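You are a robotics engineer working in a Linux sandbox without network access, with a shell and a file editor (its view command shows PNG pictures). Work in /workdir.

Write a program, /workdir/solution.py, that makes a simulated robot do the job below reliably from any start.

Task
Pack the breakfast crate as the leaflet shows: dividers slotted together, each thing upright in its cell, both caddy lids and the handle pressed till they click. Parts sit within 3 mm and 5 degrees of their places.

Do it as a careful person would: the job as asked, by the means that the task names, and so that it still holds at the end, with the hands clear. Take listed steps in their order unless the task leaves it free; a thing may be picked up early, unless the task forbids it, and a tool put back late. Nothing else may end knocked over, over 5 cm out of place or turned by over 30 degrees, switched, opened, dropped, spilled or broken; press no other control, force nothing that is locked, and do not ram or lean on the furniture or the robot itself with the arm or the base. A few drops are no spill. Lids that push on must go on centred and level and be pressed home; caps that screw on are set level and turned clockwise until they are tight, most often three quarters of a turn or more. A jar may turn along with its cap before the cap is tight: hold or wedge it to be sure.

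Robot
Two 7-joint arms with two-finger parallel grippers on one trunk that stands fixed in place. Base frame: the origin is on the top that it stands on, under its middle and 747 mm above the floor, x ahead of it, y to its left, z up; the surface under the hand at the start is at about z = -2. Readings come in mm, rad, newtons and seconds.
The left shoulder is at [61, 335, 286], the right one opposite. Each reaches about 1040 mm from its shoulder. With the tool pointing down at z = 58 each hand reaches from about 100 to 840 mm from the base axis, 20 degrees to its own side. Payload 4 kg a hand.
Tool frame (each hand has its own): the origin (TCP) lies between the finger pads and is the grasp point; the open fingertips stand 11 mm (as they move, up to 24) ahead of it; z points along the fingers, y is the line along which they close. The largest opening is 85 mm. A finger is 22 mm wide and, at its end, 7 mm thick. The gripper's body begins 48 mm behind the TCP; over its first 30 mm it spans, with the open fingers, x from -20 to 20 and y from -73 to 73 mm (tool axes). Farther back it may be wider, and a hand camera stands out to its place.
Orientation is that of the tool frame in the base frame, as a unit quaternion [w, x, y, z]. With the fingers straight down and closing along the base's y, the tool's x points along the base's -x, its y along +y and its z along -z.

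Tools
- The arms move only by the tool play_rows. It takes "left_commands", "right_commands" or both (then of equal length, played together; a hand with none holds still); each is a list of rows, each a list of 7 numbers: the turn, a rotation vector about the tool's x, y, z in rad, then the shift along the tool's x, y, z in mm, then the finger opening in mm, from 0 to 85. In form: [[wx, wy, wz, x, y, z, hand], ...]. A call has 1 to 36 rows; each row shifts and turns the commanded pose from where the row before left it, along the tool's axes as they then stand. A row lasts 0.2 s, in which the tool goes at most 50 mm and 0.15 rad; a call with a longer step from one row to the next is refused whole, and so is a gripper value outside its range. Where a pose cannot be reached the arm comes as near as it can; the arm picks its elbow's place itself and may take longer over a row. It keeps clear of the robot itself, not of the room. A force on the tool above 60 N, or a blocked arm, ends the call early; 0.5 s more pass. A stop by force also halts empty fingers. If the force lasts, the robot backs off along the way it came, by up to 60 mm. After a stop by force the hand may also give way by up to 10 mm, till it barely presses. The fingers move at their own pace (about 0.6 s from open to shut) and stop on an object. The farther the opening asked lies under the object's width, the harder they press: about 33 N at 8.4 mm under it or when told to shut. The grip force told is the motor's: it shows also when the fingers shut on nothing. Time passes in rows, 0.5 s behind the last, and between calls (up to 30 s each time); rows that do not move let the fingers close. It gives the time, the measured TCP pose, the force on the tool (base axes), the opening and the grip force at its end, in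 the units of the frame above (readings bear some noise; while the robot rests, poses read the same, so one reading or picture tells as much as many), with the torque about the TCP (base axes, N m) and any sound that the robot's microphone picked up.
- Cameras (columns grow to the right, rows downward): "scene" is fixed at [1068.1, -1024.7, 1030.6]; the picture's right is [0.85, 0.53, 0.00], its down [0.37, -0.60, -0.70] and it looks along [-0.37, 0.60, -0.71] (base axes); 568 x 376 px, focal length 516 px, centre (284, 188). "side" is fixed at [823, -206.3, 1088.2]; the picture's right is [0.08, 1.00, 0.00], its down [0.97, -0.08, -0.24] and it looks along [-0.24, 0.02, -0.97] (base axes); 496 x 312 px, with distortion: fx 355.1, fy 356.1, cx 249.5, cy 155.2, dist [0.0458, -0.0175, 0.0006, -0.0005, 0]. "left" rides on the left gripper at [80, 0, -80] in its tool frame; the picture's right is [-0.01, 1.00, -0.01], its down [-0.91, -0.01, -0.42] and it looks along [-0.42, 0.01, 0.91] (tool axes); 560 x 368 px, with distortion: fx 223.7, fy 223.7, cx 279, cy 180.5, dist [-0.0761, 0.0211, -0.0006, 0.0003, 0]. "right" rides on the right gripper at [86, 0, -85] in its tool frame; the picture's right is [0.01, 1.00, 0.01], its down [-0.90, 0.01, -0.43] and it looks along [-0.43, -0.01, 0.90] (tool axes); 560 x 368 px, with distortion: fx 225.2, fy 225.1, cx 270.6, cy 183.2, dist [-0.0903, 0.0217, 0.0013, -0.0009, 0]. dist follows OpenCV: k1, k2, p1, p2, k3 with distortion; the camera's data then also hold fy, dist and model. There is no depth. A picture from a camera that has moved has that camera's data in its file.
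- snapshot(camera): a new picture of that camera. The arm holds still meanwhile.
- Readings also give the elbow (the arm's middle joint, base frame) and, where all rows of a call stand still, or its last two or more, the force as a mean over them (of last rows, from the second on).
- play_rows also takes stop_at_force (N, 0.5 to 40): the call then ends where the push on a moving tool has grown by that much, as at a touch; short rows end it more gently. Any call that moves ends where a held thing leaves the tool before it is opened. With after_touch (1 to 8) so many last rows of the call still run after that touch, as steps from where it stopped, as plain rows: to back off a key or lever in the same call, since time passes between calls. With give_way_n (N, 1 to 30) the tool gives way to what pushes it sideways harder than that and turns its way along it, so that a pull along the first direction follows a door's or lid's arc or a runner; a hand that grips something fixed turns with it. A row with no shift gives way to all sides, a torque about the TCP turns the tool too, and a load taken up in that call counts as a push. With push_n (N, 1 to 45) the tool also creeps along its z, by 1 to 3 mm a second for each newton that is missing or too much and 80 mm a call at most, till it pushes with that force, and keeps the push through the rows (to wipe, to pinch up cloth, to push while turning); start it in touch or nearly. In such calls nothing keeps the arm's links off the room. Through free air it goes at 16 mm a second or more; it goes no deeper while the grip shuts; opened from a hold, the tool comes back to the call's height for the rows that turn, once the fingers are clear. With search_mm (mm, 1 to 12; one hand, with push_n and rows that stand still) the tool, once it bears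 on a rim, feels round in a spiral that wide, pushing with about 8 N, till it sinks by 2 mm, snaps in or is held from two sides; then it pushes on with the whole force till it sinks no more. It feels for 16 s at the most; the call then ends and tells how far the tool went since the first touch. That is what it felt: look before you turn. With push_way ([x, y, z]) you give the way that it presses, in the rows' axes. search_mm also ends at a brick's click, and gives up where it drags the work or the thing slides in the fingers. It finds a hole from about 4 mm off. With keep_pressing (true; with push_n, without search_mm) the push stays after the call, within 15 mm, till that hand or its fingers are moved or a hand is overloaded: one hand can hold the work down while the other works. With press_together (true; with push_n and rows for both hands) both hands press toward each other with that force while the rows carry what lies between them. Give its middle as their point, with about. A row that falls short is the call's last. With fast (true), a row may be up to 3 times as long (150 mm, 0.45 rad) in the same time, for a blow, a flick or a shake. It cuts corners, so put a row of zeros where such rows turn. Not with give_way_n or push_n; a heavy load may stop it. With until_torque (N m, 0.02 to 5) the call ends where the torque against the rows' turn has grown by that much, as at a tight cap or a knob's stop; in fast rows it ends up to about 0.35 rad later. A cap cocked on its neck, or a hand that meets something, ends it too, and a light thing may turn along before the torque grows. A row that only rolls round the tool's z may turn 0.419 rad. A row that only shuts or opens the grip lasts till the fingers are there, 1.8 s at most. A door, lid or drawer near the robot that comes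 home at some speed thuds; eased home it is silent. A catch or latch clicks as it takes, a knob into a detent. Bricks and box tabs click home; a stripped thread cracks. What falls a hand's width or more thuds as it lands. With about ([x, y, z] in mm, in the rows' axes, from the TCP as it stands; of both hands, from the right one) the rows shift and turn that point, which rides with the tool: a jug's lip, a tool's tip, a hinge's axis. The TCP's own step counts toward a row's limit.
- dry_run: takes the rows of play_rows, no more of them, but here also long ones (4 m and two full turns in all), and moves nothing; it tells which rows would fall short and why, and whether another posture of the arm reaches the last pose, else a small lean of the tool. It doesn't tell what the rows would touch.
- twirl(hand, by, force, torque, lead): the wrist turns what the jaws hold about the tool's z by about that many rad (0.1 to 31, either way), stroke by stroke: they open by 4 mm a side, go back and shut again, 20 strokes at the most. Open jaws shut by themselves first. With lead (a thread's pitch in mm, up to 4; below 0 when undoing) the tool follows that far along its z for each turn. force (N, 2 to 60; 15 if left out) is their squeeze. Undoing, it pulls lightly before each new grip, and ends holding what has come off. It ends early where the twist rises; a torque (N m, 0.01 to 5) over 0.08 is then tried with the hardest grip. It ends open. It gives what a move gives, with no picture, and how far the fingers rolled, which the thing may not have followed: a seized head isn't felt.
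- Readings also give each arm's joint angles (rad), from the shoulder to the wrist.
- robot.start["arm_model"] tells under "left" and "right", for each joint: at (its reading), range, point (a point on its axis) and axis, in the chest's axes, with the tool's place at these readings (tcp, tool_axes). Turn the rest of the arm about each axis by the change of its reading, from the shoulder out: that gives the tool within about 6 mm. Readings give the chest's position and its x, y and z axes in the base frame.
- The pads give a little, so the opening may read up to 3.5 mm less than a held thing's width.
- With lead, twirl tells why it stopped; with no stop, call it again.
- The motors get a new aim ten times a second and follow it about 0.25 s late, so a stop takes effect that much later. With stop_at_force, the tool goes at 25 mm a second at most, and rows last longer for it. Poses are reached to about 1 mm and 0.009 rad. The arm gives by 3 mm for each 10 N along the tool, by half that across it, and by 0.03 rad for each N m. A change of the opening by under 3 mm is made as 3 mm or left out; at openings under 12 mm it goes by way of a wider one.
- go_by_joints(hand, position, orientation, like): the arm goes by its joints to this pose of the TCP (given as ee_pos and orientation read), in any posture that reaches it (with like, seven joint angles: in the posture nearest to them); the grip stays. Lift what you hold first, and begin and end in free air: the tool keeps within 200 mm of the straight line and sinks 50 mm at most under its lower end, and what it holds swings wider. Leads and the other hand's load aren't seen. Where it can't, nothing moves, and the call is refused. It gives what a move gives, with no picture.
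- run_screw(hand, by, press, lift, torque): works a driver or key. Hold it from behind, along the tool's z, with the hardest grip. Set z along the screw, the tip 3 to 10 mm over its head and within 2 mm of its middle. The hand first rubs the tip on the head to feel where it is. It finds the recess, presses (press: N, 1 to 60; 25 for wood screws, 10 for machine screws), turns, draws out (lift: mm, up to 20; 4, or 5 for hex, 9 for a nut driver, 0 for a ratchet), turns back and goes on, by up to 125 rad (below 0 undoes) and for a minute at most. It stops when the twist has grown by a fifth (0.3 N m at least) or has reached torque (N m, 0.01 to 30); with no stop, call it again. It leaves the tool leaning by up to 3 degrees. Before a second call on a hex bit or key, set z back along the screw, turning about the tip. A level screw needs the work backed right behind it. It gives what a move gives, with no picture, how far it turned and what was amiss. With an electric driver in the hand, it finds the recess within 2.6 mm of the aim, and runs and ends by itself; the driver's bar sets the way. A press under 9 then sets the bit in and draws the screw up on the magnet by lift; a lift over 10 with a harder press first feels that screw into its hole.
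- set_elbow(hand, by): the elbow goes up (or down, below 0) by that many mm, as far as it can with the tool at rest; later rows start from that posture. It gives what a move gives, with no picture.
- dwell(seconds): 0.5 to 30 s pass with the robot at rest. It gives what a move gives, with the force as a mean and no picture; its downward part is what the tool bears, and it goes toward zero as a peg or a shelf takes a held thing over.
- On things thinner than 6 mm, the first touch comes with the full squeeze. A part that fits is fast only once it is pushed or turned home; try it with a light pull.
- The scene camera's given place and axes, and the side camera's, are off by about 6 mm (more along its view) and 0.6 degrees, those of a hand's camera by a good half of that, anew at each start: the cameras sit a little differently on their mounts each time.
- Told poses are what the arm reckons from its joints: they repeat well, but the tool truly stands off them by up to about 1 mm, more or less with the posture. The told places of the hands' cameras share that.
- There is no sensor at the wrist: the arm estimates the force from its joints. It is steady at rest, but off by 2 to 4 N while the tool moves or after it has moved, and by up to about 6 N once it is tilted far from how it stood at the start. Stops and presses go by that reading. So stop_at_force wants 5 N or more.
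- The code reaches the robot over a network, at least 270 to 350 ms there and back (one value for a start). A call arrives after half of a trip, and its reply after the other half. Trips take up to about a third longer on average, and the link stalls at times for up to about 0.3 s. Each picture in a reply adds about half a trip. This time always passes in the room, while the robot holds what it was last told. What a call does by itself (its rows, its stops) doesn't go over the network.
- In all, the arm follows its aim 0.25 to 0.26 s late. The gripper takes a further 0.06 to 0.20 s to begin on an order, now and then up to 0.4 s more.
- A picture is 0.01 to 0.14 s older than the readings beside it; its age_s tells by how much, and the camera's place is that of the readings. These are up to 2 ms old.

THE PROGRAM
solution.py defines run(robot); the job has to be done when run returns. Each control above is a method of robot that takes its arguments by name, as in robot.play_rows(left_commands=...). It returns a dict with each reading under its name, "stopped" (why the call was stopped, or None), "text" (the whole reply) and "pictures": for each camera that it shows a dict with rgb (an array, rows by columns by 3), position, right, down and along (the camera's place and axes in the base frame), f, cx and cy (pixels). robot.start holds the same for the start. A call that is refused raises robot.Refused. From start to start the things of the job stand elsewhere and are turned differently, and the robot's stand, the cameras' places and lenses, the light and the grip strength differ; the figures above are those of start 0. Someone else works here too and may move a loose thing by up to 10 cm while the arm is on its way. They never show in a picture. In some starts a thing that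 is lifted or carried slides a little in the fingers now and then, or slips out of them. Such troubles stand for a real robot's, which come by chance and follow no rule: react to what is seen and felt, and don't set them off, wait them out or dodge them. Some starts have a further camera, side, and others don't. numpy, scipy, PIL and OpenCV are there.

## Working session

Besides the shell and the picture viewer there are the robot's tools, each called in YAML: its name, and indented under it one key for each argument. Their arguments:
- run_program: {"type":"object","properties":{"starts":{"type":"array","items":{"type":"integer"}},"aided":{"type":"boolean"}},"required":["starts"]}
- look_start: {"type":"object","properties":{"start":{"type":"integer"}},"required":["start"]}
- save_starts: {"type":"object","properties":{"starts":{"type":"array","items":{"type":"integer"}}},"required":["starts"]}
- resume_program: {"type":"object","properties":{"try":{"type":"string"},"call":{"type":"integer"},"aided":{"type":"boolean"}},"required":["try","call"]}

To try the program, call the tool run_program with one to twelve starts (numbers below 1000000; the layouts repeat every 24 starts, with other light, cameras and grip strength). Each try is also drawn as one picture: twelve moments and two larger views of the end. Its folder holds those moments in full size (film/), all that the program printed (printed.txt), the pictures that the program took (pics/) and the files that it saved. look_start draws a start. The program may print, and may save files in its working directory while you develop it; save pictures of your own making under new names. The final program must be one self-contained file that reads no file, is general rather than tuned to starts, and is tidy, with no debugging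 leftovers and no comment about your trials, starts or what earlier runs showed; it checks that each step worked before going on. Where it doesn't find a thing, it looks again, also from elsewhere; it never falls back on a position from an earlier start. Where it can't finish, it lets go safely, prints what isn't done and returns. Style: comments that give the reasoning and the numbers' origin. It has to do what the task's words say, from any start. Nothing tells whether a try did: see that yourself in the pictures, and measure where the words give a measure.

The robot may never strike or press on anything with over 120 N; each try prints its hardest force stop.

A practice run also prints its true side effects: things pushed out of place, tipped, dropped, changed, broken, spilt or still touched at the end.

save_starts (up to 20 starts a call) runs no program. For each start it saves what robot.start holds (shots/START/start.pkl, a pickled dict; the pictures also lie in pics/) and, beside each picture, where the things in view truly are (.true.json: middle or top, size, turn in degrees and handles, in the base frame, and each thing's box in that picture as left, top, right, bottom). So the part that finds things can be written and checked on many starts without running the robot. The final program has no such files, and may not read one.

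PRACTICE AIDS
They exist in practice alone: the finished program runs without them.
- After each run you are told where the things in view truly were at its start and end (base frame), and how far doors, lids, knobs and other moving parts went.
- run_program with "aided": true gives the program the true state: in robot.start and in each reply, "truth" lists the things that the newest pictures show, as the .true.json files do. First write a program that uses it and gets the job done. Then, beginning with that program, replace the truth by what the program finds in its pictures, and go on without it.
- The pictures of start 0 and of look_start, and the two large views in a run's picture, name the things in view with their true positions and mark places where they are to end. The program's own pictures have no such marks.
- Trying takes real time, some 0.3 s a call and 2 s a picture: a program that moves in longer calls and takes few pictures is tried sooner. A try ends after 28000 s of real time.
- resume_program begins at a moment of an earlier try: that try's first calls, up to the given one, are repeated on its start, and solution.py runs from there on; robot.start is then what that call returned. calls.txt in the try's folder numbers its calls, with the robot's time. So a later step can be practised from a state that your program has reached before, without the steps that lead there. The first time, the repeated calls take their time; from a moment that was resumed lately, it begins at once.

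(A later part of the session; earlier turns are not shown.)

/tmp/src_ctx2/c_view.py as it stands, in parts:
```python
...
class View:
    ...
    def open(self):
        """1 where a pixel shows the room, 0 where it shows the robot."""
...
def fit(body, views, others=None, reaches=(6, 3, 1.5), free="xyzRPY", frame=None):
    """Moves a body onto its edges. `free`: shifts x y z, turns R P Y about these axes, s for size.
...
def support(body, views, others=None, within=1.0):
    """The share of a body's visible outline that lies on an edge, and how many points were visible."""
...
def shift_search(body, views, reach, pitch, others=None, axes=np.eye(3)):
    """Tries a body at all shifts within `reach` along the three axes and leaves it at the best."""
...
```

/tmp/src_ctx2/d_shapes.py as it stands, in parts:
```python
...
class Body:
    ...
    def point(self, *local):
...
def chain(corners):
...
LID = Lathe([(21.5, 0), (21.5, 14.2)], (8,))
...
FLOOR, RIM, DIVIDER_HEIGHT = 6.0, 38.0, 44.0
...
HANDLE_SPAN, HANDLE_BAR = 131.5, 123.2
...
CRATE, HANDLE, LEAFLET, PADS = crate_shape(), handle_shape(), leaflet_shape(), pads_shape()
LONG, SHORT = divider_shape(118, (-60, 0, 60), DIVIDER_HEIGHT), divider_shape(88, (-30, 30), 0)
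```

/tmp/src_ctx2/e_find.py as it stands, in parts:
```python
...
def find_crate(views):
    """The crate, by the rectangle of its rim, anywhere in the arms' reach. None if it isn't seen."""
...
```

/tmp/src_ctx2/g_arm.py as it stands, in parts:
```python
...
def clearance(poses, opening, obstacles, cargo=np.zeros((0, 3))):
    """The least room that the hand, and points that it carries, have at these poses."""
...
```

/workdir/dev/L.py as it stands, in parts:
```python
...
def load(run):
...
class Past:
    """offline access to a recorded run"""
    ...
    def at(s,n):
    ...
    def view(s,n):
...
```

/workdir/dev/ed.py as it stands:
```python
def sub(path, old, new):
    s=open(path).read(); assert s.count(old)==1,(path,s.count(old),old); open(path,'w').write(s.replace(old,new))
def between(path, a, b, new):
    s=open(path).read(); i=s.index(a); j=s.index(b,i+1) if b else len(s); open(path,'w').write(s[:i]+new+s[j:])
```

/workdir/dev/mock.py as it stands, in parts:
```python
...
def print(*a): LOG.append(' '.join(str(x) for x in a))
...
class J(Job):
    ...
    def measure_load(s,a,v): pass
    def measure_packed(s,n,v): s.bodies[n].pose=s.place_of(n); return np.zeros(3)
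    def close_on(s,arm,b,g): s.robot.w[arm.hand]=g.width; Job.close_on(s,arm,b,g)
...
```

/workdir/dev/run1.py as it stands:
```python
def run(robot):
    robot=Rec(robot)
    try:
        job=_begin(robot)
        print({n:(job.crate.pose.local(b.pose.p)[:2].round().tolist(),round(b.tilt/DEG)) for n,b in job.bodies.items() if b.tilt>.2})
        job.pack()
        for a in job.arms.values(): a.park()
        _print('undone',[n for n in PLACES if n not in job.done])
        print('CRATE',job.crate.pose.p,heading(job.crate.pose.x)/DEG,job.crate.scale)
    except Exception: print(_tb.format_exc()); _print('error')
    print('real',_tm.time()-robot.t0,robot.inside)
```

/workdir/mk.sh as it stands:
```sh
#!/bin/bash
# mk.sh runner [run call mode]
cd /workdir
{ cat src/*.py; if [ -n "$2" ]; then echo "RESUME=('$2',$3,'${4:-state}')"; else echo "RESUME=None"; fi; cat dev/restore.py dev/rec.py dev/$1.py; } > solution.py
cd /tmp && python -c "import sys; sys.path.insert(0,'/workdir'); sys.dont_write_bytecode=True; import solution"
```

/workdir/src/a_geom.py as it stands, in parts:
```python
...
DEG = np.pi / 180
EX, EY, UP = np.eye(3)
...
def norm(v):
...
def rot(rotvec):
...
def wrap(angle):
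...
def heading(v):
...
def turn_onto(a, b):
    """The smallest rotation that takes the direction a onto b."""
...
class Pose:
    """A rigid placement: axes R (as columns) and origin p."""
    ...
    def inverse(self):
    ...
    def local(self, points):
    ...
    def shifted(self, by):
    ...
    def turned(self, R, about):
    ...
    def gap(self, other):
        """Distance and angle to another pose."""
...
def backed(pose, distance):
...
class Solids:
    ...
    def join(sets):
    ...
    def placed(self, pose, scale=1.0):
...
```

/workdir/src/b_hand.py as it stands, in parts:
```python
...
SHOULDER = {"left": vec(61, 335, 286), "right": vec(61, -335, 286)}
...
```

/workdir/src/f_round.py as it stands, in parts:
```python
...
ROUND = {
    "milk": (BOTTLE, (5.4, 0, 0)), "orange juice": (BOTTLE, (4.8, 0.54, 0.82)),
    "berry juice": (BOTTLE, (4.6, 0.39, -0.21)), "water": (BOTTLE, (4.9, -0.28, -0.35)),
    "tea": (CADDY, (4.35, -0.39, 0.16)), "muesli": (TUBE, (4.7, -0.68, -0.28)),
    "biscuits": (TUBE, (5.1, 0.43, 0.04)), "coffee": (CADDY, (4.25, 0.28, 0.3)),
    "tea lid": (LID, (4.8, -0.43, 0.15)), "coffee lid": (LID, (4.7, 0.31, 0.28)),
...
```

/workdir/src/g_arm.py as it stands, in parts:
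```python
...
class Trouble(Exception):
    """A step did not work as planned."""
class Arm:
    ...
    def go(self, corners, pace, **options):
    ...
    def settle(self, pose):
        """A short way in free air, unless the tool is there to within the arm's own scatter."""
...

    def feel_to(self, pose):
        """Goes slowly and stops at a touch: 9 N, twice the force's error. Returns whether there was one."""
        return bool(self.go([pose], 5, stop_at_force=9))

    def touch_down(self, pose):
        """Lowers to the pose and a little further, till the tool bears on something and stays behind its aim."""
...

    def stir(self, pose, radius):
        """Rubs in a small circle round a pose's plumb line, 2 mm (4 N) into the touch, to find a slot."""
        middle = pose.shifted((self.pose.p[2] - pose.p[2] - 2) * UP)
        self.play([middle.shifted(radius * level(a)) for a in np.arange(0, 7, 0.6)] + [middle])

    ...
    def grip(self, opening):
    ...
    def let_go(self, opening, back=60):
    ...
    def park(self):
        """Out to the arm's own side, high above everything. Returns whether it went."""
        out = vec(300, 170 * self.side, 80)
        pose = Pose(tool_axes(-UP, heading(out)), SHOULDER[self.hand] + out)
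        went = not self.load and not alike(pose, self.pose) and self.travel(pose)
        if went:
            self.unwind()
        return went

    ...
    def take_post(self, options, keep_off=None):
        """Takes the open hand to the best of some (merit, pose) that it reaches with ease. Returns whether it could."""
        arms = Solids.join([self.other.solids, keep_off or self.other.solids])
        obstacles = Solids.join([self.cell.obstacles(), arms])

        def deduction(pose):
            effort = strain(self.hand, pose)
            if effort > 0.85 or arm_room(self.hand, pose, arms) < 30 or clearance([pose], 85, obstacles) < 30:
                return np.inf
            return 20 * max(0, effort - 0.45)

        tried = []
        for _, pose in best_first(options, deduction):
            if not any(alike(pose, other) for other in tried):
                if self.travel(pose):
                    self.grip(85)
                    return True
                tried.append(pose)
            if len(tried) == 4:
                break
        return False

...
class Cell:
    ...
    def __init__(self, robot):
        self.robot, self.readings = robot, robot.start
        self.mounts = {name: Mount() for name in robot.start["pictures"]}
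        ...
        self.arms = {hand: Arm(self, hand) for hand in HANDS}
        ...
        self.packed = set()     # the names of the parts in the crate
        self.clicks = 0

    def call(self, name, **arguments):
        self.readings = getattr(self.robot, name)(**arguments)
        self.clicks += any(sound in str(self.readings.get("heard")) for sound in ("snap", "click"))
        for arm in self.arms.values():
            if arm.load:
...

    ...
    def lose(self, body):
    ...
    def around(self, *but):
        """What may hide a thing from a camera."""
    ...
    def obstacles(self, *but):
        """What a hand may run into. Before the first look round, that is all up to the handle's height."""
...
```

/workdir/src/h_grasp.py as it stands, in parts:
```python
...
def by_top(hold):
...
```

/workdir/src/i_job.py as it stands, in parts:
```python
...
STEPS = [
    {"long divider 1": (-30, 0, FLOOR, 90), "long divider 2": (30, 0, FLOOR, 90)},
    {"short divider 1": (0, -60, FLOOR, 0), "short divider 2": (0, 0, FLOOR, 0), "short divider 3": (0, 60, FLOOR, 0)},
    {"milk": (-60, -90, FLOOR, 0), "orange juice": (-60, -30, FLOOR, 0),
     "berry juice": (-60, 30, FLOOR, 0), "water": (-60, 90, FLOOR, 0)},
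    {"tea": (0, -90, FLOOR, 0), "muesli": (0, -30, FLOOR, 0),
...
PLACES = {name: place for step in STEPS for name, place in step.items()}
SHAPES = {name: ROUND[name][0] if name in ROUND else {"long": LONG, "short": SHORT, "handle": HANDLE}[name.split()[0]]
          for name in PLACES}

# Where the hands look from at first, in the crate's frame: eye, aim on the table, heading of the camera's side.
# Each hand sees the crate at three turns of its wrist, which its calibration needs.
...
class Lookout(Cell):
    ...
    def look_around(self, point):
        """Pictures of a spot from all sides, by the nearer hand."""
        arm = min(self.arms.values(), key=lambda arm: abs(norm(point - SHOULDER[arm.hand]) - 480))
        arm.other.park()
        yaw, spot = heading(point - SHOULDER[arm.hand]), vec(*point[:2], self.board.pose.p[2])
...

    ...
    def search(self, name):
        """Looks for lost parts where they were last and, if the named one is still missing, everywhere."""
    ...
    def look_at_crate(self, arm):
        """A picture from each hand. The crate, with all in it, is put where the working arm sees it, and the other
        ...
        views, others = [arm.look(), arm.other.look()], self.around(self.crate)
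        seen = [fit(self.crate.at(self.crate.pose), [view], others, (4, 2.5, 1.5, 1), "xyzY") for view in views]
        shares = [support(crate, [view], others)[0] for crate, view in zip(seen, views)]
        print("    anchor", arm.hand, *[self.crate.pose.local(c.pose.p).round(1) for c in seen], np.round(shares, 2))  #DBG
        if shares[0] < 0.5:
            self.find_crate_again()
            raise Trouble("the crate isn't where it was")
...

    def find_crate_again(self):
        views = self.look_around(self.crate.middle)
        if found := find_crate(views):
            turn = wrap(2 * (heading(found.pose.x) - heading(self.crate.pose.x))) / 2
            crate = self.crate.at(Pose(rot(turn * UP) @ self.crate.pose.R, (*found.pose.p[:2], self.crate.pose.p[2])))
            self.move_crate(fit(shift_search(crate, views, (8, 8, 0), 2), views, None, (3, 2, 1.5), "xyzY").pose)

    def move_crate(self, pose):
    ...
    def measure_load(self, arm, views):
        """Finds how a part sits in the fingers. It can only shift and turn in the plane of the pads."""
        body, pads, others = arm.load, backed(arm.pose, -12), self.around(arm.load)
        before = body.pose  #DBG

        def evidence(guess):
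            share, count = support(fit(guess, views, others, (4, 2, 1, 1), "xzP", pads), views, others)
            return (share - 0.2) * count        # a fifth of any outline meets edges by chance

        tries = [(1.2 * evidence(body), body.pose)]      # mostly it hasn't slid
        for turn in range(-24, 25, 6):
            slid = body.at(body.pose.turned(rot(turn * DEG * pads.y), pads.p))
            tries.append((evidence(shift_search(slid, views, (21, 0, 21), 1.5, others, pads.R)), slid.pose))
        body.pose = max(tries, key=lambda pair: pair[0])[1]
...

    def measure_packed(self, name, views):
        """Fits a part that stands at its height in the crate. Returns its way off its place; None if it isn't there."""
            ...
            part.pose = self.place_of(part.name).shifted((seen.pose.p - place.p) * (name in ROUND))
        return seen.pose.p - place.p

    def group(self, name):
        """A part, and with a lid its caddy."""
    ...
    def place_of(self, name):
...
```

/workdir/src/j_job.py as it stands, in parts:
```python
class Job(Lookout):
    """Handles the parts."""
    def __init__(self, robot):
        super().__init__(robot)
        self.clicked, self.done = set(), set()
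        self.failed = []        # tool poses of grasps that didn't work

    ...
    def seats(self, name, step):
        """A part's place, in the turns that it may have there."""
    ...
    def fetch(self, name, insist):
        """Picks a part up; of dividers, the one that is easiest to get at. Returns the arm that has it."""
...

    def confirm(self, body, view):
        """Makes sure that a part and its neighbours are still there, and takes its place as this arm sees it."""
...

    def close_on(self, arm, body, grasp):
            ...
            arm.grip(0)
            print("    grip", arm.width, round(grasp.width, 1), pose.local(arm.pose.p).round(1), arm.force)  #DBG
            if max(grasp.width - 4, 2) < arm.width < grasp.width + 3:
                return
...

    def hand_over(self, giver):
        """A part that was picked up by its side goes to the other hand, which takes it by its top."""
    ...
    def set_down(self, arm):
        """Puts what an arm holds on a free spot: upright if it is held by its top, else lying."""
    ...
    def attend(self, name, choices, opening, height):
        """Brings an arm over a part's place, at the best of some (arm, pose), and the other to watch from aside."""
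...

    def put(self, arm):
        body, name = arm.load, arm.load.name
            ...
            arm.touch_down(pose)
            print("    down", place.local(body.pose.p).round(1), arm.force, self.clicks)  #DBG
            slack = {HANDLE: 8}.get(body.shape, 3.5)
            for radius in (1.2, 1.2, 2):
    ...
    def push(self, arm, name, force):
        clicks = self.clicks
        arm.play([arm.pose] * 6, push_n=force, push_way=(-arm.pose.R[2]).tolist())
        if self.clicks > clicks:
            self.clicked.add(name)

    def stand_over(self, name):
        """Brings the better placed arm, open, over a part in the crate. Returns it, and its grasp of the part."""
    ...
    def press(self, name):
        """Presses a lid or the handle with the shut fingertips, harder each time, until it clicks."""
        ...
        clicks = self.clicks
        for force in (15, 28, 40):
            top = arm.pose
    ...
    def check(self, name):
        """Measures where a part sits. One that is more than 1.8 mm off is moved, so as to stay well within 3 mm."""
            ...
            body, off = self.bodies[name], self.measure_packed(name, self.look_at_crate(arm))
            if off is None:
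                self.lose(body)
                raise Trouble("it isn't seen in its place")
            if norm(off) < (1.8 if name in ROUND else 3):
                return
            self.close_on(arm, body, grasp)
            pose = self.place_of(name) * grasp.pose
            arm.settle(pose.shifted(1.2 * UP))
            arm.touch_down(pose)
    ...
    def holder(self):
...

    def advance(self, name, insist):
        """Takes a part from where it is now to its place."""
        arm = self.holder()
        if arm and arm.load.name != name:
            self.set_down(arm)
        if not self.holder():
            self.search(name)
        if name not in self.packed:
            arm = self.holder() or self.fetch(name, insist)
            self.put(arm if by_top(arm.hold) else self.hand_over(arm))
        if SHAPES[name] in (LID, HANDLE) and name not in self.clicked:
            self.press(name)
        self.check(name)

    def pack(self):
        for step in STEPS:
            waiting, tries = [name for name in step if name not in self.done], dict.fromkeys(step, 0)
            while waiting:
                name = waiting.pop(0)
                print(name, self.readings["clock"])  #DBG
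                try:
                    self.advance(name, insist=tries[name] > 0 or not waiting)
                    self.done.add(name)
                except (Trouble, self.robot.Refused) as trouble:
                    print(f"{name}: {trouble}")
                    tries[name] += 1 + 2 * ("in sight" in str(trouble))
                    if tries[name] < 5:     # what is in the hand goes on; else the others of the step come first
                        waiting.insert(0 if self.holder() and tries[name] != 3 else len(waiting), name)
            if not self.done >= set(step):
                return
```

View /workdir/v/a.png

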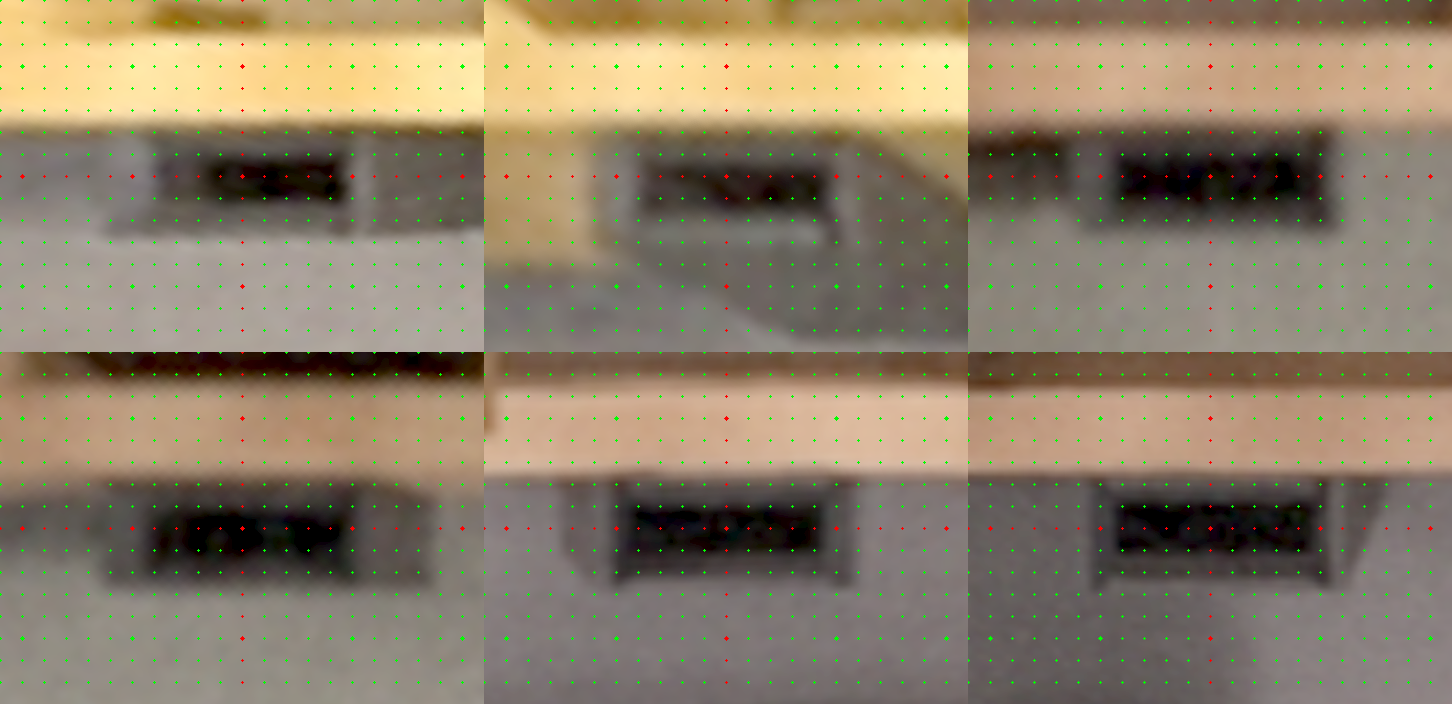

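```bash
cd /workdir; cat src/f_round.py; sed -n 1,71p src/e_find.py
```

```text
def ground(board, points):
    """The height of the board, or beside it of the table, under the points."""
    return board.pose.p[2] - BOARD_THICKNESS * board.scale * (norm(past_board(board, points)) > 0)


def past_board(board, points):
    """The level way from the board's edge out to each point; zero over the board."""
    local = board.pose.local(points)
    low, high = board.scale * np.array([BOARD_X, BOARD_Y, (-1e4, 1e4)]).T
    return (local - np.clip(local, low, high)) @ board.pose.R.T


def stroke_votes(view, pixels, strokes):
    """How well edges run along the strokes at these pixels, 0 to 1."""
    du, dv = np.moveaxis(unit(strokes), -1, 0)
    field = view.sample(pixels, view.field)
    return np.maximum(field[..., 0] * (du * du - dv * dv) - field[..., 1] * (2 * du * dv), 0) ** 2


def mean_votes(views, centres, votes_in):
    """The mean of votes_in(view, which centres) over those views that show each centre."""
    total, count = np.zeros(len(centres)), np.zeros(len(centres))
    for view in views:
        pixels, seen = view.project(centres)
        seen[seen] = view.open[pixels[seen, 1].astype(int), pixels[seen, 0].astype(int)]
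        if seen.any():
            weight = np.minimum(1, (350 / norm(centres[seen] - view.pose.p)) ** 2)      # far views tell less
            total[seen] += weight * votes_in(view, seen)
            count[seen] += weight
    return total / (count + 0.5)


def rim_votes(views, centres, axes, radius):
    """How well each circle shows."""
    turns = np.array([level(a)[:2] for a in np.arange(16) * np.pi / 8], np.float32)
    first = unit(cross(axes, EX))
    spokes = radius * np.stack([first, cross(axes, first)], 1)

    def votes_in(view, seen):
        ends = [view.project(centres[seen, None] + k * spokes[seen])[0].astype(np.float32) for k in (-1, 1)]
        middle, halves = (ends[1] + ends[0]).mean(1, keepdims=True) / 2, (ends[1] - ends[0]) / 2
        return stroke_votes(view, middle + turns @ halves, np.roll(turns, 4, 0) @ halves).mean(1)
    return mean_votes(views, centres, votes_in)


def flank_votes(views, centres, axes, radius):
    """How well both flanks of each 40 mm length of cylinder show."""
    shares = np.linspace(0, 1, 5, dtype=np.float32)[:, None]

    def votes_in(view, seen):
        aside = radius * unit(cross(axes[seen], centres[seen] - view.pose.p))
        flanks = []
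        for flank in (centres[seen] - aside, centres[seen] + aside):
            a, b = (view.project(flank + k * axes[seen])[0][:, None].astype(np.float32) for k in (-20, 20))
            flanks.append(stroke_votes(view, a + shares * (b - a), b - a).mean(1))
        return np.sqrt(flanks[0] * flanks[1])
    return mean_votes(views, centres, votes_in)


def disc(middle, reach, pitches, angle=0.0):
    xs, ys = (np.arange(-reach, reach + 1, pitch) for pitch in pitches)
    points = grid_points(Pose(rot(angle * UP), middle), xs, ys).reshape(-1, 3)
    return points[norm(points - middle) < reach]


def on_table(board, points):
    """Those of the points that lie over the table, put down onto it or the board."""
    x = board.pose.local(points)[:, 0]
    points = points[(x < 250) & (points[:, 0] > -30)]
    points[:, 2] = ground(board, points)
    return points


def standing_guesses(shape, board, views, middle, reach, most):
    feet = on_table(board, disc(middle, reach, (2.5, 2.5)))
    axes = np.tile(UP, (len(feet), 1))
    if shape is LID:        # a lid that is partly on the board slopes from its edge down to the table
        out = past_board(board, feet)
        slope = np.where(norm(out) < LID.radius, BOARD_THICKNESS / (LID.radius + norm(out)), 0) * (norm(out) > 0)
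        axes = unit(axes + slope[:, None] * unit(out))
        feet[:, 2] += LID.radius * slope
    radius, height = board.scale * shape.profile[-2 if shape is SHAKER else -1]
    scores = rim_votes(views, feet + height * axes, axes, radius)
    return [(scores[k], Pose(turn_onto(UP, axes[k]), feet[k])) for k in best_apart(feet, scores, 15, most, 0.25)]


def fallen_guesses(board, leaflet, views, middle, reach, most):
    """Poses somewhere along the axes of things that lie, or lean on the leaflet."""
    radius = 21 * board.scale
    centres, axes = [], []
    for angle in np.arange(0, 360, 7.5) * DEG:
        spots = on_table(board, disc(middle, reach, (14, 2.5), angle))
        x, y, _ = leaflet.pose.local(spots).T
        for rise in np.arange(0, 45, 13) * DEG:
            if rise and level(angle) @ leaflet.pose.x < -0.3:
                centres.append(spots[(abs(x - 20) < 45) & (abs(y) < 240)] + (radius + 35 * np.sin(rise)) * UP)
            elif not rise and angle < np.pi:
                centres.append(spots + radius * UP)
            else:
                continue
            axes.append(np.tile(np.cos(rise) * level(angle) + np.sin(rise) * UP, (len(centres[-1]), 1)))
    scores = np.concatenate([flank_votes(views, *pair, radius) for pair in zip(centres, axes)])
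    centres, axes = np.concatenate(centres), np.concatenate(axes)
    return [(scores[k], Pose(turn_onto(UP, axes[k]), centres[k])) for k in best_apart(centres, scores, 30, most, 0.25)]


def find_leaflet(board, views):
    """The leaflet stands on the table behind the board; it is looked for at all turns up to 24 degrees."""
    tries = []
    for angle in np.arange(-24, 25, 4) * DEG:
        guess = Body("leaflet", LEAFLET, Pose(board.pose.R @ rot(angle * UP), board.point(-230, -20, -6)), 1.0)
        tries.append(fit(shift_search(guess, views, (70, 120, 0), 5), views, reaches=(10, 6, 3), free="xyY"))
    best = max(tries, key=lambda body: support(body, views, within=3)[0])
    return fit(best, views, reaches=(6, 3, 2), free="xyzYs")


def skin(body, eye, heights, angles):
    """Points on the side of a round thing that faces the eye: heights by angles."""
    facing = heading(body.pose.local(eye))
    heights, out = np.array(heights, float), np.array([level(facing + a) for a in angles])
    return body.pose(body.scale * (body.shape.radius_at(heights)[:, None, None] * out + heights[:, None, None] * UP))


def plain_spots(body, eye):
    """Points at which a part shows its own colour to the eye."""
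    if not isinstance(body.shape, Lathe):
        side = np.sign(body.pose.local(eye)[1])
        return np.array([body.point(x, 2 * side, body.shape.height - 8) for x in (-75, -45, -15, 15, 45, 75)])
    steep = unit(eye - body.middle) @ body.pose.z
    flank = skin(body, eye, body.shape.plain, (-0.7, 0, 0.7)).reshape(-1, 3)
    top = np.array([body.point(*13 * level(a)[:2], body.shape.height) for a in range(6)])
    return np.vstack([flank[:9 * (abs(steep) < 0.93)], top[:6 * (steep > 0.5 and body.shape is not CADDY)]])


def colour_of(body, views, others=None):
    """A part's tones against the leaflet's white; None if none of its plain parts is in sight."""
    tones = []
    for view in views:
        points = plain_spots(body, view.pose.p)
        rgb = view.sample(view.project(points)[0][None])[0, view.sees(points, others)]
        tones += list(tones_of(rgb / view.mount.white))
    return np.median(tones, 0) if tones else None


def set_white(leaflet, views):
    """Takes a camera's colour cast and brightness from the leaflet's paper."""
    card = leaflet.pose * Pose(rot(60 * DEG * EY))
    points = grid_points(card, np.arange(-270, 0, 15), np.arange(-180, 181, 15)).reshape(-1, 3)
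    rgb = np.concatenate([view.sample(view.project(points)[0][None])[0, view.sees(points)] for view in views])
    views[0].mount.white = np.percentile(rgb, 70, axis=0) / 200


# The round things: shape, and tones in white light (brightness, red against green, yellow against blue).
ROUND = {
    "milk": (BOTTLE, (5.4, 0, 0)), "orange juice": (BOTTLE, (4.8, 0.54, 0.82)),
    "berry juice": (BOTTLE, (4.6, 0.39, -0.21)), "water": (BOTTLE, (4.9, -0.28, -0.35)),
    "tea": (CADDY, (4.35, -0.39, 0.16)), "muesli": (TUBE, (4.7, -0.68, -0.28)),
    "biscuits": (TUBE, (5.1, 0.43, 0.04)), "coffee": (CADDY, (4.25, 0.28, 0.3)),
    "tea lid": (LID, (4.8, -0.43, 0.15)), "coffee lid": (LID, (4.7, 0.31, 0.28)),
    "jam": (JAR, (4.5, 0.93, 0.37)), "salt": (SHAKER, (5.35, 0, 0)),
    "pepper": (SHAKER, (4.2, 0, 0)), "honey": (JAR, (4.9, 0.19, 0.86))}
WOODS = {"divider": (4.2, 0.35, 0.48), "handle": (4.75, 0.37, 0.42)}


def colour_gap(tones, name):
    """How far tones lie from a thing's own, in units of their usual spread.

    Sheen halves or doubles a colour's strength but leaves its hue, so strong colours count by hue alone.
    """
    def scaled(t):
        return np.r_[t[0] / 0.25, t[1:] / np.hypot(0.5, norm(t[1:])) / 0.15]

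    own = vec(*ROUND[name][1] if name in ROUND else WOODS["handle" if name == "handle" else "divider"])
    return 1.5 if tones is None else norm(scaled(tones) - scaled(own))


def rating(body, views, others, name=None):
    """How surely the pictures show this part here: 0.6 to 0.9 where it is, mostly below 0.4 elsewhere."""
    share, count = support(body, views, others, 1.3)
    return share * count / (count + 5) - 0.02 * colour_gap(colour_of(body, views, others), name or body.name) ** 2


def ink(body, views, height):
    """How much print there is at a height of a round thing: brightness that changes along its axis."""
    amounts = [0.0]
    for view in views:
        points = skin(body, view.pose.p, height + np.arange(-9, 10), np.linspace(-1, 1, 21))
        if abs(unit(view.pose.p - body.middle) @ body.pose.z) < 0.8 and view.sees(points[::9, 10]).all():
            light = tones_of(view.sample(view.project(points)[0]))[..., 0]
            amounts.append(np.abs(light[3:] - light[:-3]).mean())
    return sum(amounts)


def upended(body):
    return body.at(body.pose.turned(rot(np.pi * body.pose.x), body.middle))


def best_views(views, point, most):
    """The nearest of the views that show a point."""
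    return sorted((v for v in views if v.sees(point[None])[0]), key=lambda v: norm(v.pose.p - point))[:most]


def settle_fallen(shape, guess, scale, views, others):
    """A shape laid along the guessed axis, at the place and with the end up that suit the pictures best."""
    body = Body("", shape, guess.shifted(-guess.z * shape.height / 2), scale)
    tries = [body] if guess.z[2] > 0.1 else [body, upended(body)]
    for body in tries:
        fit(shift_search(body, views, (0, 0, 50), 2, others, body.pose.R), views, others, (5, 3, 2))
    body = max(tries, key=lambda b: support(b, views, others, 1.3)[0])
    if shape in (TUBE, CADDY, SHAKER) and abs(body.pose.z[2]) < 0.15:      # their ends look alike
        body = max(body, upended(body), key=lambda b: ink(b, views, shape.lettering))
    return body


def overlap(a, b):
    axis = np.linspace(a.point(0, 0, 6), a.point(0, 0, a.shape.height - 6), 8)
    return b.solids.distance(axis).min() < 10


def find_round(names, board, leaflet, views, middle, reach, known):
    """The named round things within reach of a point, each with a rating; `known` bodies are in the way."""
    found = {}

    def in_the_way():
        return Solids.join(b.solids for b in [*known, *(body for _, body in found.values())])

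    def choose(bodies, least):
        rated, others = [], in_the_way()
        for body in bodies:
            near = best_views(views, body.middle, 7)
            rated += [(rating(body, near, others, name), name, body) for name in names if ROUND[name][0] is body.shape]
        for value, name, body in sorted(rated, key=lambda entry: -entry[0]):
            taken = [*known, *(b for _, b in found.values())]
            if DEBUG and value > .3 and not any(overlap(body, other) for other in taken): DEBUG.append((name, round(value, 2), name in found, round(body.tilt / DEG)))  #DBG
            if value > least and name not in found and not any(overlap(body, other) for other in taken):
                found[name] = value, Body(name, body.shape, body.pose, body.scale)

    def missing_shapes():
        return list(dict.fromkeys(ROUND[name][0] for name in names if name not in found))

    standing = []
    for shape in missing_shapes():
        for _, pose in standing_guesses(shape, board, views, middle, reach, 8):
            around = ground(board, pose.p + 15 * np.array([level(a) for a in range(6)]))
            for z in {pose.p[2]} if shape is LID else set(around):      # at the board's edge: on it or beside it
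                body = Body("", shape, Pose(pose.R, (*pose.p[:2], z)), board.scale)
                standing.append(fit(body, best_views(views, body.top, 7), in_the_way(), (5, 3, 2),
                                    "xyzRP" if shape is LID else "xy"))
    choose(standing, 0.55)
    fallen, others = [], in_the_way()
    if set(missing_shapes()) - {LID}:
        guesses = [pose for _, pose in fallen_guesses(board, leaflet, views, middle, reach, 30)]
        for pose in [pose for pose in guesses if others.distance(pose.p) > 10][:14]:
            fallen += [settle_fallen(shape, pose, board.scale, best_views(views, pose.p, 4), others)
                       for shape in missing_shapes() if shape is not LID]
    choose(standing + fallen, 0.42)
    return found


def bar_guesses(views, middle, reach, half_width, halves):
    """Level bars in the plane through `middle`, by the edges on both sides: (score, half length, pose)."""
    pitch = 1.5
    cells = pitch * np.arange(-int(reach / pitch), int(reach / pitch) + 1)
    field = edge_field(views, grid_points(Pose(p=middle), cells, cells))
    aside = round(half_width / pitch)
    for angle in np.arange(-90, 90, 1.25) * DEG:
        edges = cv2.blur(-turned_field(field, angle), (1 + aside // 3 * 2, 1))
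        both = np.minimum(np.roll(edges, aside, 1), np.roll(edges, -aside, 1))
        for half in halves:     # where the edges are missing a longer bar loses, where they go on it gains
            score = half * (cv2.blur(both, (1, round(2 * half / pitch))) - 0.22)
            for i, j in peaks(score, (41, 5), 8) if score.max() > 0 else ():
                yield score[i, j], half, Pose(rot(angle * UP), middle) * Pose(p=(cells[i], cells[j], 0))


def find_bars(shapes, board, views, middle, reach, known):
    """Dividers on edge, or the handle on its legs, near a point: one for each of `shapes` at the most."""
    scale, kinds = board.scale, list(dict.fromkeys(shapes))
    height, half_width = (HANDLE_BAR, 9) if HANDLE in shapes else (DIVIDER_HEIGHT, 2)
    by_half = {shape.half * scale: shape for shape in kinds}
    guesses = [guess for z in board.pose.p[2] + height * scale - vec(0, BOARD_THICKNESS)
               for guess in bar_guesses(views, vec(*middle[:2], z), reach, half_width, by_half)]
    bars = []
    for _, half, pose in sorted(guesses, key=lambda guess: -guess[0]):
        spine = pose(np.linspace((-0.7 * half, 0, -9), (0.7 * half, 0, -9), 9))
        if len(bars) < len(shapes) + 3 and Solids.join(b.solids for b in known + bars).distance(spine).min() > 9:
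            bars.append(Body("handle" if HANDLE in shapes else "", by_half[half], backed(pose, height * scale), scale))
    for k, bar in enumerate(bars):
        others = Solids.join(b.solids for b in known + bars[:len(shapes)] if b is not bar)
        # Glare may hide part of a long bar, so each length is tried from either end of what was seen.
        tries = [Body(bar.name, shape, bar.pose * Pose(p=(x * scale, 0, 0)), scale) for shape in kinds
                 for x in {bar.shape.half - shape.half, 0, shape.half - bar.shape.half}]
        for body in tries:
            fit(shift_search(body, views, (16, 2, 0), 1, others, body.pose.R), views, others, (5, 3), "xyzY")
            fit(body, views, others, (4, 2, 1.5), "xyzPY", Pose(body.pose.R, body.middle))
        bars[k] = max(tries, key=lambda b: np.prod(vec(*support(b, views, others, 1.3)) - (0.4, 0)))
        bars[k].rating = rating(bars[k], views, others)
        if DEBUG: DEBUG.append((bars[k].shape.half, round(bars[k].rating, 2)))  #DBG
    bars = sorted((bar for bar in bars if bar.rating > 0.45), key=lambda bar: -bar.rating)
    return [bar for shape in kinds for bar in [b for b in bars if b.shape is shape][:shapes.count(shape)]]
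DEBUG = []  #DBG
# ----------------------------------------------------------------------------------------------
# Finding things without a first guess
# ----------------------------------------------------------------------------------------------

def grid_points(frame, xs, ys, z=0.0):
    x, y = np.meshgrid(xs, ys, indexing="ij")
    return frame(np.stack([x, y, np.full(x.shape, z)], -1))


def edge_field(views, points):
    """Edges in a plane of grid points, as a mean over the views: strength times e^(2i direction).

    Edges that truly lie in the plane fall on the same cells in every view; others are smeared out.
    """
    total, count = np.zeros(points.shape[:2] + (2,), np.float32), np.zeros(points.shape[:2], np.float32)
    for view in views:
        pixels, seen = view.project(points)
        seen &= view.sample(pixels, view.open) > 0.5
        total += seen[..., None] * orientations(tones_of(cv2.GaussianBlur(view.sample(pixels), (0, 0), 0.7)))
        count += seen
    return total / (count[..., None] + 0.3)


def peaks(score, spacing, most, least=0.0):
    """Indices of the highest local maxima."""
    top = (score == ndimage.maximum_filter(score, spacing)) & (score > least)
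    return np.argwhere(top)[np.argsort(-score[top])[:most]]


def turned_field(field, angle):
    """The field in axes turned by `angle` about the grid's middle: above 0 for edges across the new x."""
    side = len(field)
    matrix = cv2.getRotationMatrix2D(((side - 1) / 2,) * 2, -angle / DEG, 1)
    return cv2.warpAffine(field @ np.float32([np.cos(2 * angle), np.sin(2 * angle)]), matrix, (side, side))


def find_crate(views):
    """The crate, by the rectangle of its rim, anywhere in the arms' reach. None if it isn't seen."""
    pitch, rim = 3, 44
    cells = pitch * np.arange(-190, 191)
    middle = Pose(p=(480, 0, 0))
    field = edge_field(views, grid_points(middle, cells, cells, rim))
    half_x, half_y = round(92 / pitch), round(122 / pitch)
    angles = np.arange(-90, 90, 3) * DEG
    scores = []
    for angle in angles:
        across = turned_field(field, angle)
        long, short = cv2.blur(across, (2 * half_y, 5)), cv2.blur(-across, (5, 2 * half_x))
        sides = [np.roll(long, k * half_x, 0) for k in (-1, 1)] + [np.roll(short, k * half_y, 1) for k in (-1, 1)]
        scores.append(np.prod(np.maximum(sides, 0.02), 0))
    best, which = np.max(scores, 0), np.argmax(scores, 0)
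    tried = []
    for i, j in peaks(best, 7, 5):
        R = rot(angles[which[i, j]] * UP)
        crate = Body("crate", CRATE, Pose(R, middle.p + R @ vec(cells[i], cells[j], rim - 38)), 1.0)
        fit(crate, views, reaches=(8, 6, 4), free="xyzY")
        tried.append((support(crate, views, within=4)[0], crate))
    score, crate = max(tried, key=lambda pair: pair[0], default=(0, None))
    return crate if score > 0.45 else None


def sharpen_crate(crate, views):
    """The crate's true size and height. Its two rim edges are easily mixed up, so several guesses are tried."""
    tries = []
    for scale, rise in itertools.product((0.96, 0.987, 1.013, 1.04), (-7, 0, 7)):
        guess = Body("crate", CRATE, crate.pose.shifted(rise * UP), scale)
        fit(shift_search(guess, views, (8, 8, 0), 2), views, reaches=(3, 2), free="xyzYs")
        tries.append(guess)
    return max(tries, key=lambda body: support(body, views, within=1.5)[0])
```

```bash
cd /workdir; cat > /tmp/e4.py <<'EOF'
from ed import *
sub('src/i_job.py','''        seen = [fit(self.crate.at(self.crate.pose), [view], others, (4, 2.5, 1.5, 1), "xyzY") for view in views]
''','''        both = fit(shift_search(self.crate.at(self.crate.pose), views, (6, 6, 0), 1.5, others), views, others, (3, 2), "xyY")
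        seen = [fit(both.at(both.pose), [view], others, (1.5, 1), "xyY") for view in views]
''')
sub('src/i_job.py','(3, 2, 1.5), "xyzY").pose)','(3, 2, 1.5), "xyY").pose)')
sub('src/i_job.py','''        """Pictures of a spot from all sides, by the nearer hand."""
        arm = min(self.arms.values(), key=lambda arm: abs(norm(point - SHOULDER[arm.hand]) - 480))
''','''        """Pictures of a spot from all sides, by the free hand that is better placed."""
        arm = min(self.arms.values(), key=lambda arm: (bool(arm.load), abs(norm(point - SHOULDER[arm.hand]) - 480)))
''')
sub('src/g_arm.py','went = not self.load and not alike','went = not alike')
sub('src/g_arm.py','''                    self.grip(85)
                    return True''','''                    self.grip(0 if self.load else 85)
                    return True''')
sub('src/g_arm.py','''        self.clicks = 0
''','''        self.task = None        # the name of the part that is being worked on
        self.clicked = set()    # the names of those at which a click was heard
''')
sub('src/g_arm.py','''        self.clicks += any(sound in str(self.readings.get("heard")) for sound in ("snap", "click"))
''','''        if any(sound in str(self.readings.get("heard")) for sound in ("snap", "click")):
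            self.clicked.add(self.task)
''')
sub('src/g_arm.py','''    def feel_to(self, pose):
        """Goes slowly and stops at a touch: 9 N, twice the force's error. Returns whether there was one."""
        return bool(self.go([pose], 5, stop_at_force=9))
''','''    def feel_to(self, pose):
        """Goes slowly and stops at a touch: 9 N, twice the force's error. Returns whether there was one."""
        return bool(self.go([pose], 3, stop_at_force=9))
''')
sub('src/g_arm.py','''    def stir(self''','''    def thread(self, seat):
        """Takes a divider's ends past the crate's rim. Returns where its seat lies then.

        It has only 0.6 mm of play at each end, less than the cameras tell. So one end dips in well inside its wall
        and slides up to it (the loose crate gives way); then the other end is sure to be clear of the rim.
        """
        def tool(along, height, dip):
            tilt = rot(dip / self.load.shape.half * EY)
            return seat * Pose(tilt, (along, 0, (RIM - FLOOR) * self.load.scale + height)) * self.hold.inverse()

        if stopped := self.go([tool(0, 7, 0), tool(-2.2, 7, 4.5), tool(-2.2, 0, 4.5), tool(2.2, 0, 4.5), tool(2.2, -5, 0)], 3):
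            raise Trouble(stopped)
        return seat * Pose(p=(seat.local(self.load.pose.p)[0] - 0.5, 0, 0))

    def stir(self''')
sub('src/j_job.py','self.clicked, self.done = set(), set()','self.done = set()')
between('src/j_job.py','    def put(self, arm)','    def stand_over','''    def aim(self, arm):
        """Measures the crate and the part in the fingers. Returns the pose at which the part is to end."""
        body, views = arm.load, self.look_at_crate(arm)
        self.measure_load(arm, views)
        seat = self.place_of(body.name)
        if body.shape is LID and self.measure_packed(body.name.removesuffix(" lid"), views) is not None:
            seat.p[:2] = self.bodies[body.name.removesuffix(" lid")].pose.p[:2]
        if body.name in ROUND:
            seat.R = turn_onto(body.pose.z, UP) @ body.pose.R
        elif seat.x @ body.pose.x < 0:
            seat.R = seat.R @ rot(np.pi * UP)
        return seat

    def put(self, arm):
        body, name = arm.load, arm.load.name
        opening = max(arm.width + 10, 16)
        entry = {LID: 12, HANDLE: 28, LONG: 33}.get(body.shape, 45)     # over its seat, where it begins to go in
        _, pose = self.attend(name, [(arm, seat * arm.hold.inverse()) for seat in self.seats(name, 10)], opening, entry + 20)
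        for _ in range(3):
            seat, planned = self.aim(arm), pose
            pose = seat * arm.hold.inverse()
            if planned.gap(pose)[1] > 4 * DEG and clearance([pose], opening, self.obstacles(body)) < 0:
                raise Trouble("it has turned in the fingers")
            arm.settle(pose.shifted((entry + 7) * UP))
            if body.shape in (LONG, SHORT):
                pose = arm.thread(seat) * arm.hold.inverse()
                print("    threaded", seat.local(body.pose.p).round(1), arm.force)  #DBG
            arm.touch_down(pose)
            print("    down", seat.local(body.pose.p).round(1), arm.force)  #DBG
            for radius in (1.2, 1.2):
                if arm.pose.p[2] - pose.p[2] > 3.5 and name not in self.clicked:
                    arm.stir(pose, radius)
                    arm.touch_down(pose)
                    print("    down", seat.local(body.pose.p).round(1), arm.force)  #DBG
            if -5 < arm.pose.p[2] - pose.p[2] < 4.5 or name in self.clicked:
                self.packed.add(name)
                arm.let_go(opening)
                return
            arm.go([pose.shifted((entry + 20) * UP)], 10)
        raise Trouble("it doesn't go in")

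''')
sub('src/j_job.py','''        clicks = self.clicks
        for force''','''        for force''')
sub('src/j_job.py',', arm.force, self.clicks)  #DBG\n            arm.go([top',', arm.force)  #DBG\n            arm.go([top')
sub('src/j_job.py','''            if self.clicks > clicks:
                self.clicked.add(name)
                break''','''            if name in self.clicked and body.shape is LID:
                break''')
sub('src/j_job.py','if SHAPES[name] in (LID, HANDLE) and name not in self.clicked:','if SHAPES[name] is HANDLE or SHAPES[name] is LID and name not in self.clicked:')
sub('src/i_job.py','''        body, pads, others = arm.load, backed(arm.pose, -12), self.around(arm.load)
''','''        body, pads, others, free = arm.load, backed(arm.pose, -12), self.around(arm.load), "xzP"
        if body.shape is HANDLE:        # its round bar can also roll between the pads
            pads, free = Pose(body.pose.R, body.point(0, 0, HANDLE_BAR)), "xzPR"
''')
sub('src/i_job.py','(4, 2, 1, 1), "xzP", pads), views, others)','(4, 2, 1, 1), free, pads), views, others)')
sub('src/i_job.py','''        return seen.pose.p - place.p

''','''        ends = np.array([seen.point(x, 0, 0) - place((x * seen.scale, 0, 0)) for x in (-seen.shape.half, seen.shape.half)])
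        return norm(np.maximum(ends, (-np.inf, -np.inf, 0))).max()      # nothing sinks into the floor

''')
sub('src/j_job.py','if norm(off) < (1.8','if off < (1.8')
sub('dev/mock.py','return np.zeros(3)','return 0')
EOF
PYTHONPATH=dev python /tmp/e4.py; ./mk.sh run1; cd dev; cat > t30.py <<'EOF'
from L import *
import re,builtins
for run in sys.argv[2:]:
    P=Past(run); log=open(f'/workdir/runs/{run}/log.txt').read()
    z=P.at(62).crate.pose.p[2]
    for n in [int(m) for m in re.findall(r'(\d+) +anchor',log)]:
        j=P.at(n-1); V={P.R[k][1]['camera']:P.view(k) for k in (n-1,n)}; j.snapshot=lambda c:V[c]
        arm=j.arms[P.R[n-1][1]['camera']]
        if not (arm.load and re.search(sys.argv[1],arm.load.name)): continue
        j.move_crate(Pose(j.crate.pose.R,(*j.crate.pose.p[:2],z)))
        print(run,n,arm.load.name)
        try: j.measure_load(arm,j.look_at_crate(arm))
        except Exception as e: print(repr(e)); continue
        print('   hold',arm.hold.p.round(1),arm.hold.z.round(3))
EOF
python t30.py 'handle' 013_start97 013_start98 013_start102;  python t30.py 'salt' 013_start101 013_start102 | grep anchor | head -6
```

```text
013_start97 612 handle
    anchor left [-0.5  0.1 -0. ] [-0.4 -0.8 -0. ] [0.82 0.93]
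    load [-0.8 -0.  -2.5] 0.1 [[0.71, 45.0], [0.82, 118.0]]  0.83
   hold [ -1.4   7.5 129.7] [ 0.01 -0.06 -1.  ]
013_start98 580 handle
    anchor left [-0.9 -0.8 -0. ] [ 1.1 -0.4 -0. ] [0.89 0.88]
    load [-0.7 -0.   0.1] 0.4 [[0.52, 49.0], [0.89, 170.0]]  0.84
   hold [ -1.2   1.5 126. ] [ 0.01 -0.01 -1.  ]
013_start102 724 handle
    anchor left [ 1.1 -0.   0. ] [0.6 0.3 0. ] [0.8 0.8]
    load [ 3.9 -0.   0.6] 0.7 [[0.7, 43.0], [0.85, 93.0]]  0.84
   hold [  2.5   0.4 126.3] [ 0.01 -0.01 -1.  ]
    anchor right [-4.4  3.9  0. ] [-4.4  3.1  0. ] [0.83 0.86]
    anchor right [-2.6  4.3  0. ] [-2.9  3.5  0. ] [0.88 0.87]
    anchor right [-2.8  3.4  0. ] [-2.7  3.   0. ] [0.85 0.83]
    anchor right [0.9 1.7 0. ] [1.1 1.2 0. ] [0.85 0.84]
    anchor right [0.9 1.5 0. ] [1.1 1.2 0. ] [0.84 0.84]
    anchor right [0.7 1.8 0. ] [1.  1.2 0. ] [0.85 0.84]
```

```bash
cd /workdir; cat > /tmp/e5.py <<'EOF'
from ed import *
sub('src/i_job.py','''        for turn in range(-24, 25, 6):
            slid = body.at(body.pose.turned(rot(turn * DEG * pads.y), pads.p))
''','''        for turn, axis in itertools.product(range(-24, 25, 4), (pads.y, pads.x)[:len(free) - 2]):
            slid = body.at(body.pose.turned(rot(turn * DEG * axis), pads.p))
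''')
sub('src/i_job.py','''    def find_crate_again(self):
        views = self.look_around(self.crate.middle)
        if found := find_crate(views):
            turn = wrap(2 * (heading(found.pose.x) - heading(self.crate.pose.x))) / 2
            crate = self.crate.at(Pose(rot(turn * UP) @ self.crate.pose.R, (*found.pose.p[:2], self.crate.pose.p[2])))
            self.move_crate(fit(shift_search(crate, views, (8, 8, 0), 2), views, None, (3, 2, 1.5), "xyY").pose)
''','''    def look_round_crate(self):
        """Pictures of the crate from all sides, in which it is found anew."""
        views, old = self.look_around(self.crate.middle), self.crate.pose
        tries, others = [self.crate.at(old)], self.around(self.crate)
        if found := find_crate(views):
            turn = wrap(2 * (heading(found.pose.x) - heading(old.x))) / 2
            tries.append(self.crate.at(Pose(rot(turn * UP) @ old.R, (*found.pose.p[:2], old.p[2]))))
        for crate in tries:
            fit(shift_search(crate, views, (8, 8, 0), 2, others), views, others, (3, 2, 1.5), "xyY")
        self.move_crate(max(tries, key=lambda crate: support(crate, views, others)[0]).pose)
        return views
''')
sub('src/i_job.py','self.find_crate_again()','self.look_round_crate()')
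sub('src/j_job.py','''            if off is None:
                self.lose(body)
                raise Trouble("it isn't seen in its place")
            if off < (1.8 if name in ROUND else 3):
                return
''','''            if off is None:
                if (off := self.measure_packed(name, self.look_round_crate())) is None:
                    self.lose(body)
                    raise Trouble("it isn't seen in its place")
                arm, grasp = self.stand_over(name)
            if off < (1.8 if name in ROUND else 3):
                return
''')
between('src/j_job.py','    def advance(self',None,'''    def advance(self, name, insist):
        """Takes a part from where it is now to its place."""
        self.task, arm = name, self.holder()
        if arm and arm.load.name != name:
            self.set_down(arm)
        if not self.holder():
            self.search(name)
        if name not in self.packed:
            self.clicked.discard(name)
            arm = self.holder() or self.fetch(name, insist)
            self.put(arm if by_top(arm.hold) else self.hand_over(arm))
        if SHAPES[name] is HANDLE or SHAPES[name] is LID and name not in self.clicked:
            self.press(name)
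        self.check(name)

    def work(self, names):
        """Does the parts of one step, each in up to six tries."""
        waiting, tries = [name for name in names if needed_for(name) <= self.done], dict.fromkeys(names, 0)
        waiting = [name for name in waiting if name not in self.done]  #DBG
        while waiting:
            name = waiting.pop(0)
            print(name, self.readings["clock"])  #DBG
            try:
                self.advance(name, insist=tries[name] > 0 or not waiting)
                self.done.add(name)
            except (Trouble, self.robot.Refused) as trouble:
                print(f"{name}: {trouble}")
                tries[name] += 1
                tries[name] += 2 * ("in sight" in str(trouble))  #DBG
                if tries[name] < 6:     # what is in the hand goes on, but for one fresh start; else the others come first
                    waiting.insert(0 if self.holder() and tries[name] != 3 else len(waiting), name)

    def review(self):
        """Measures again all that stands loose in its cell. Returns the names of what is no longer in place."""
        views = self.look_round_crate()
        names = [name for name in ROUND if name in self.done and name + " lid" not in self.packed]
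        names = [name for name in names if (off := self.measure_packed(name, views)) is None or off > 2.4]
        self.done -= set(names)
        return names

    def pack(self):
        for step in STEPS[:-1]:
            self.work(step)
        self.work(self.review())
        self.work(STEPS[-1])
        self.work(self.review())

    def clear_hands(self):
        if self.holder():
            self.set_down(self.holder())
        for arm in self.arms.values():
            arm.park()


def run(robot):
    job = Job(robot)
    for stage in (job.survey, job.pack, job.clear_hands):
        try:
            stage()
        except (Trouble, robot.Refused) as trouble:
            print(f"Stopped: {trouble}")
        if not job.leaflet:     # the table wasn't made out, so nothing was touched
            break
    undone = [name for name in PLACES if name not in job.done]
    print("Not done: " + ", ".join(undone) if undone else "The crate is packed.")
''')
sub('src/i_job.py','''# Where the hands look from at first''','''
def needed_for(name):
    """What must be done before a part: the dividers of earlier steps, a lid's caddy, and for the handle all else."""
    earlier = itertools.chain(*itertools.takewhile(lambda step: name not in step, STEPS))
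    return {other for other in earlier if "divider" in other or name in (other + " lid", "handle")}


# Where the hands look from at first''')
sub('dev/run1.py','        for a in job.arms.values(): a.park()\n','        job.clear_hands()\n')
sub('dev/run1.py',"_print('undone',[n for n in PLACES if n not in job.done])","_print('undone',[n for n in PLACES if n not in job.done][:4])")
sub('dev/mock.py',"    def confirm","    def review(s): return []\n    def confirm")
EOF
PYTHONPATH=dev python /tmp/e5.py; ./mk.sh run1; cd dev; OMP_NUM_THREADS=1 python mock.py - '011_start44' 2>&1 | cut -c1-170 | tail -5
```

```text
== 011_start44 calls 333 clock 790 cpu 18 undone []
   noway 0 meets 1 setdown 1
  merit -99 {'handle': np.float64(98.6), 'short divider 2': 0, 'short divider 3': 0}
```

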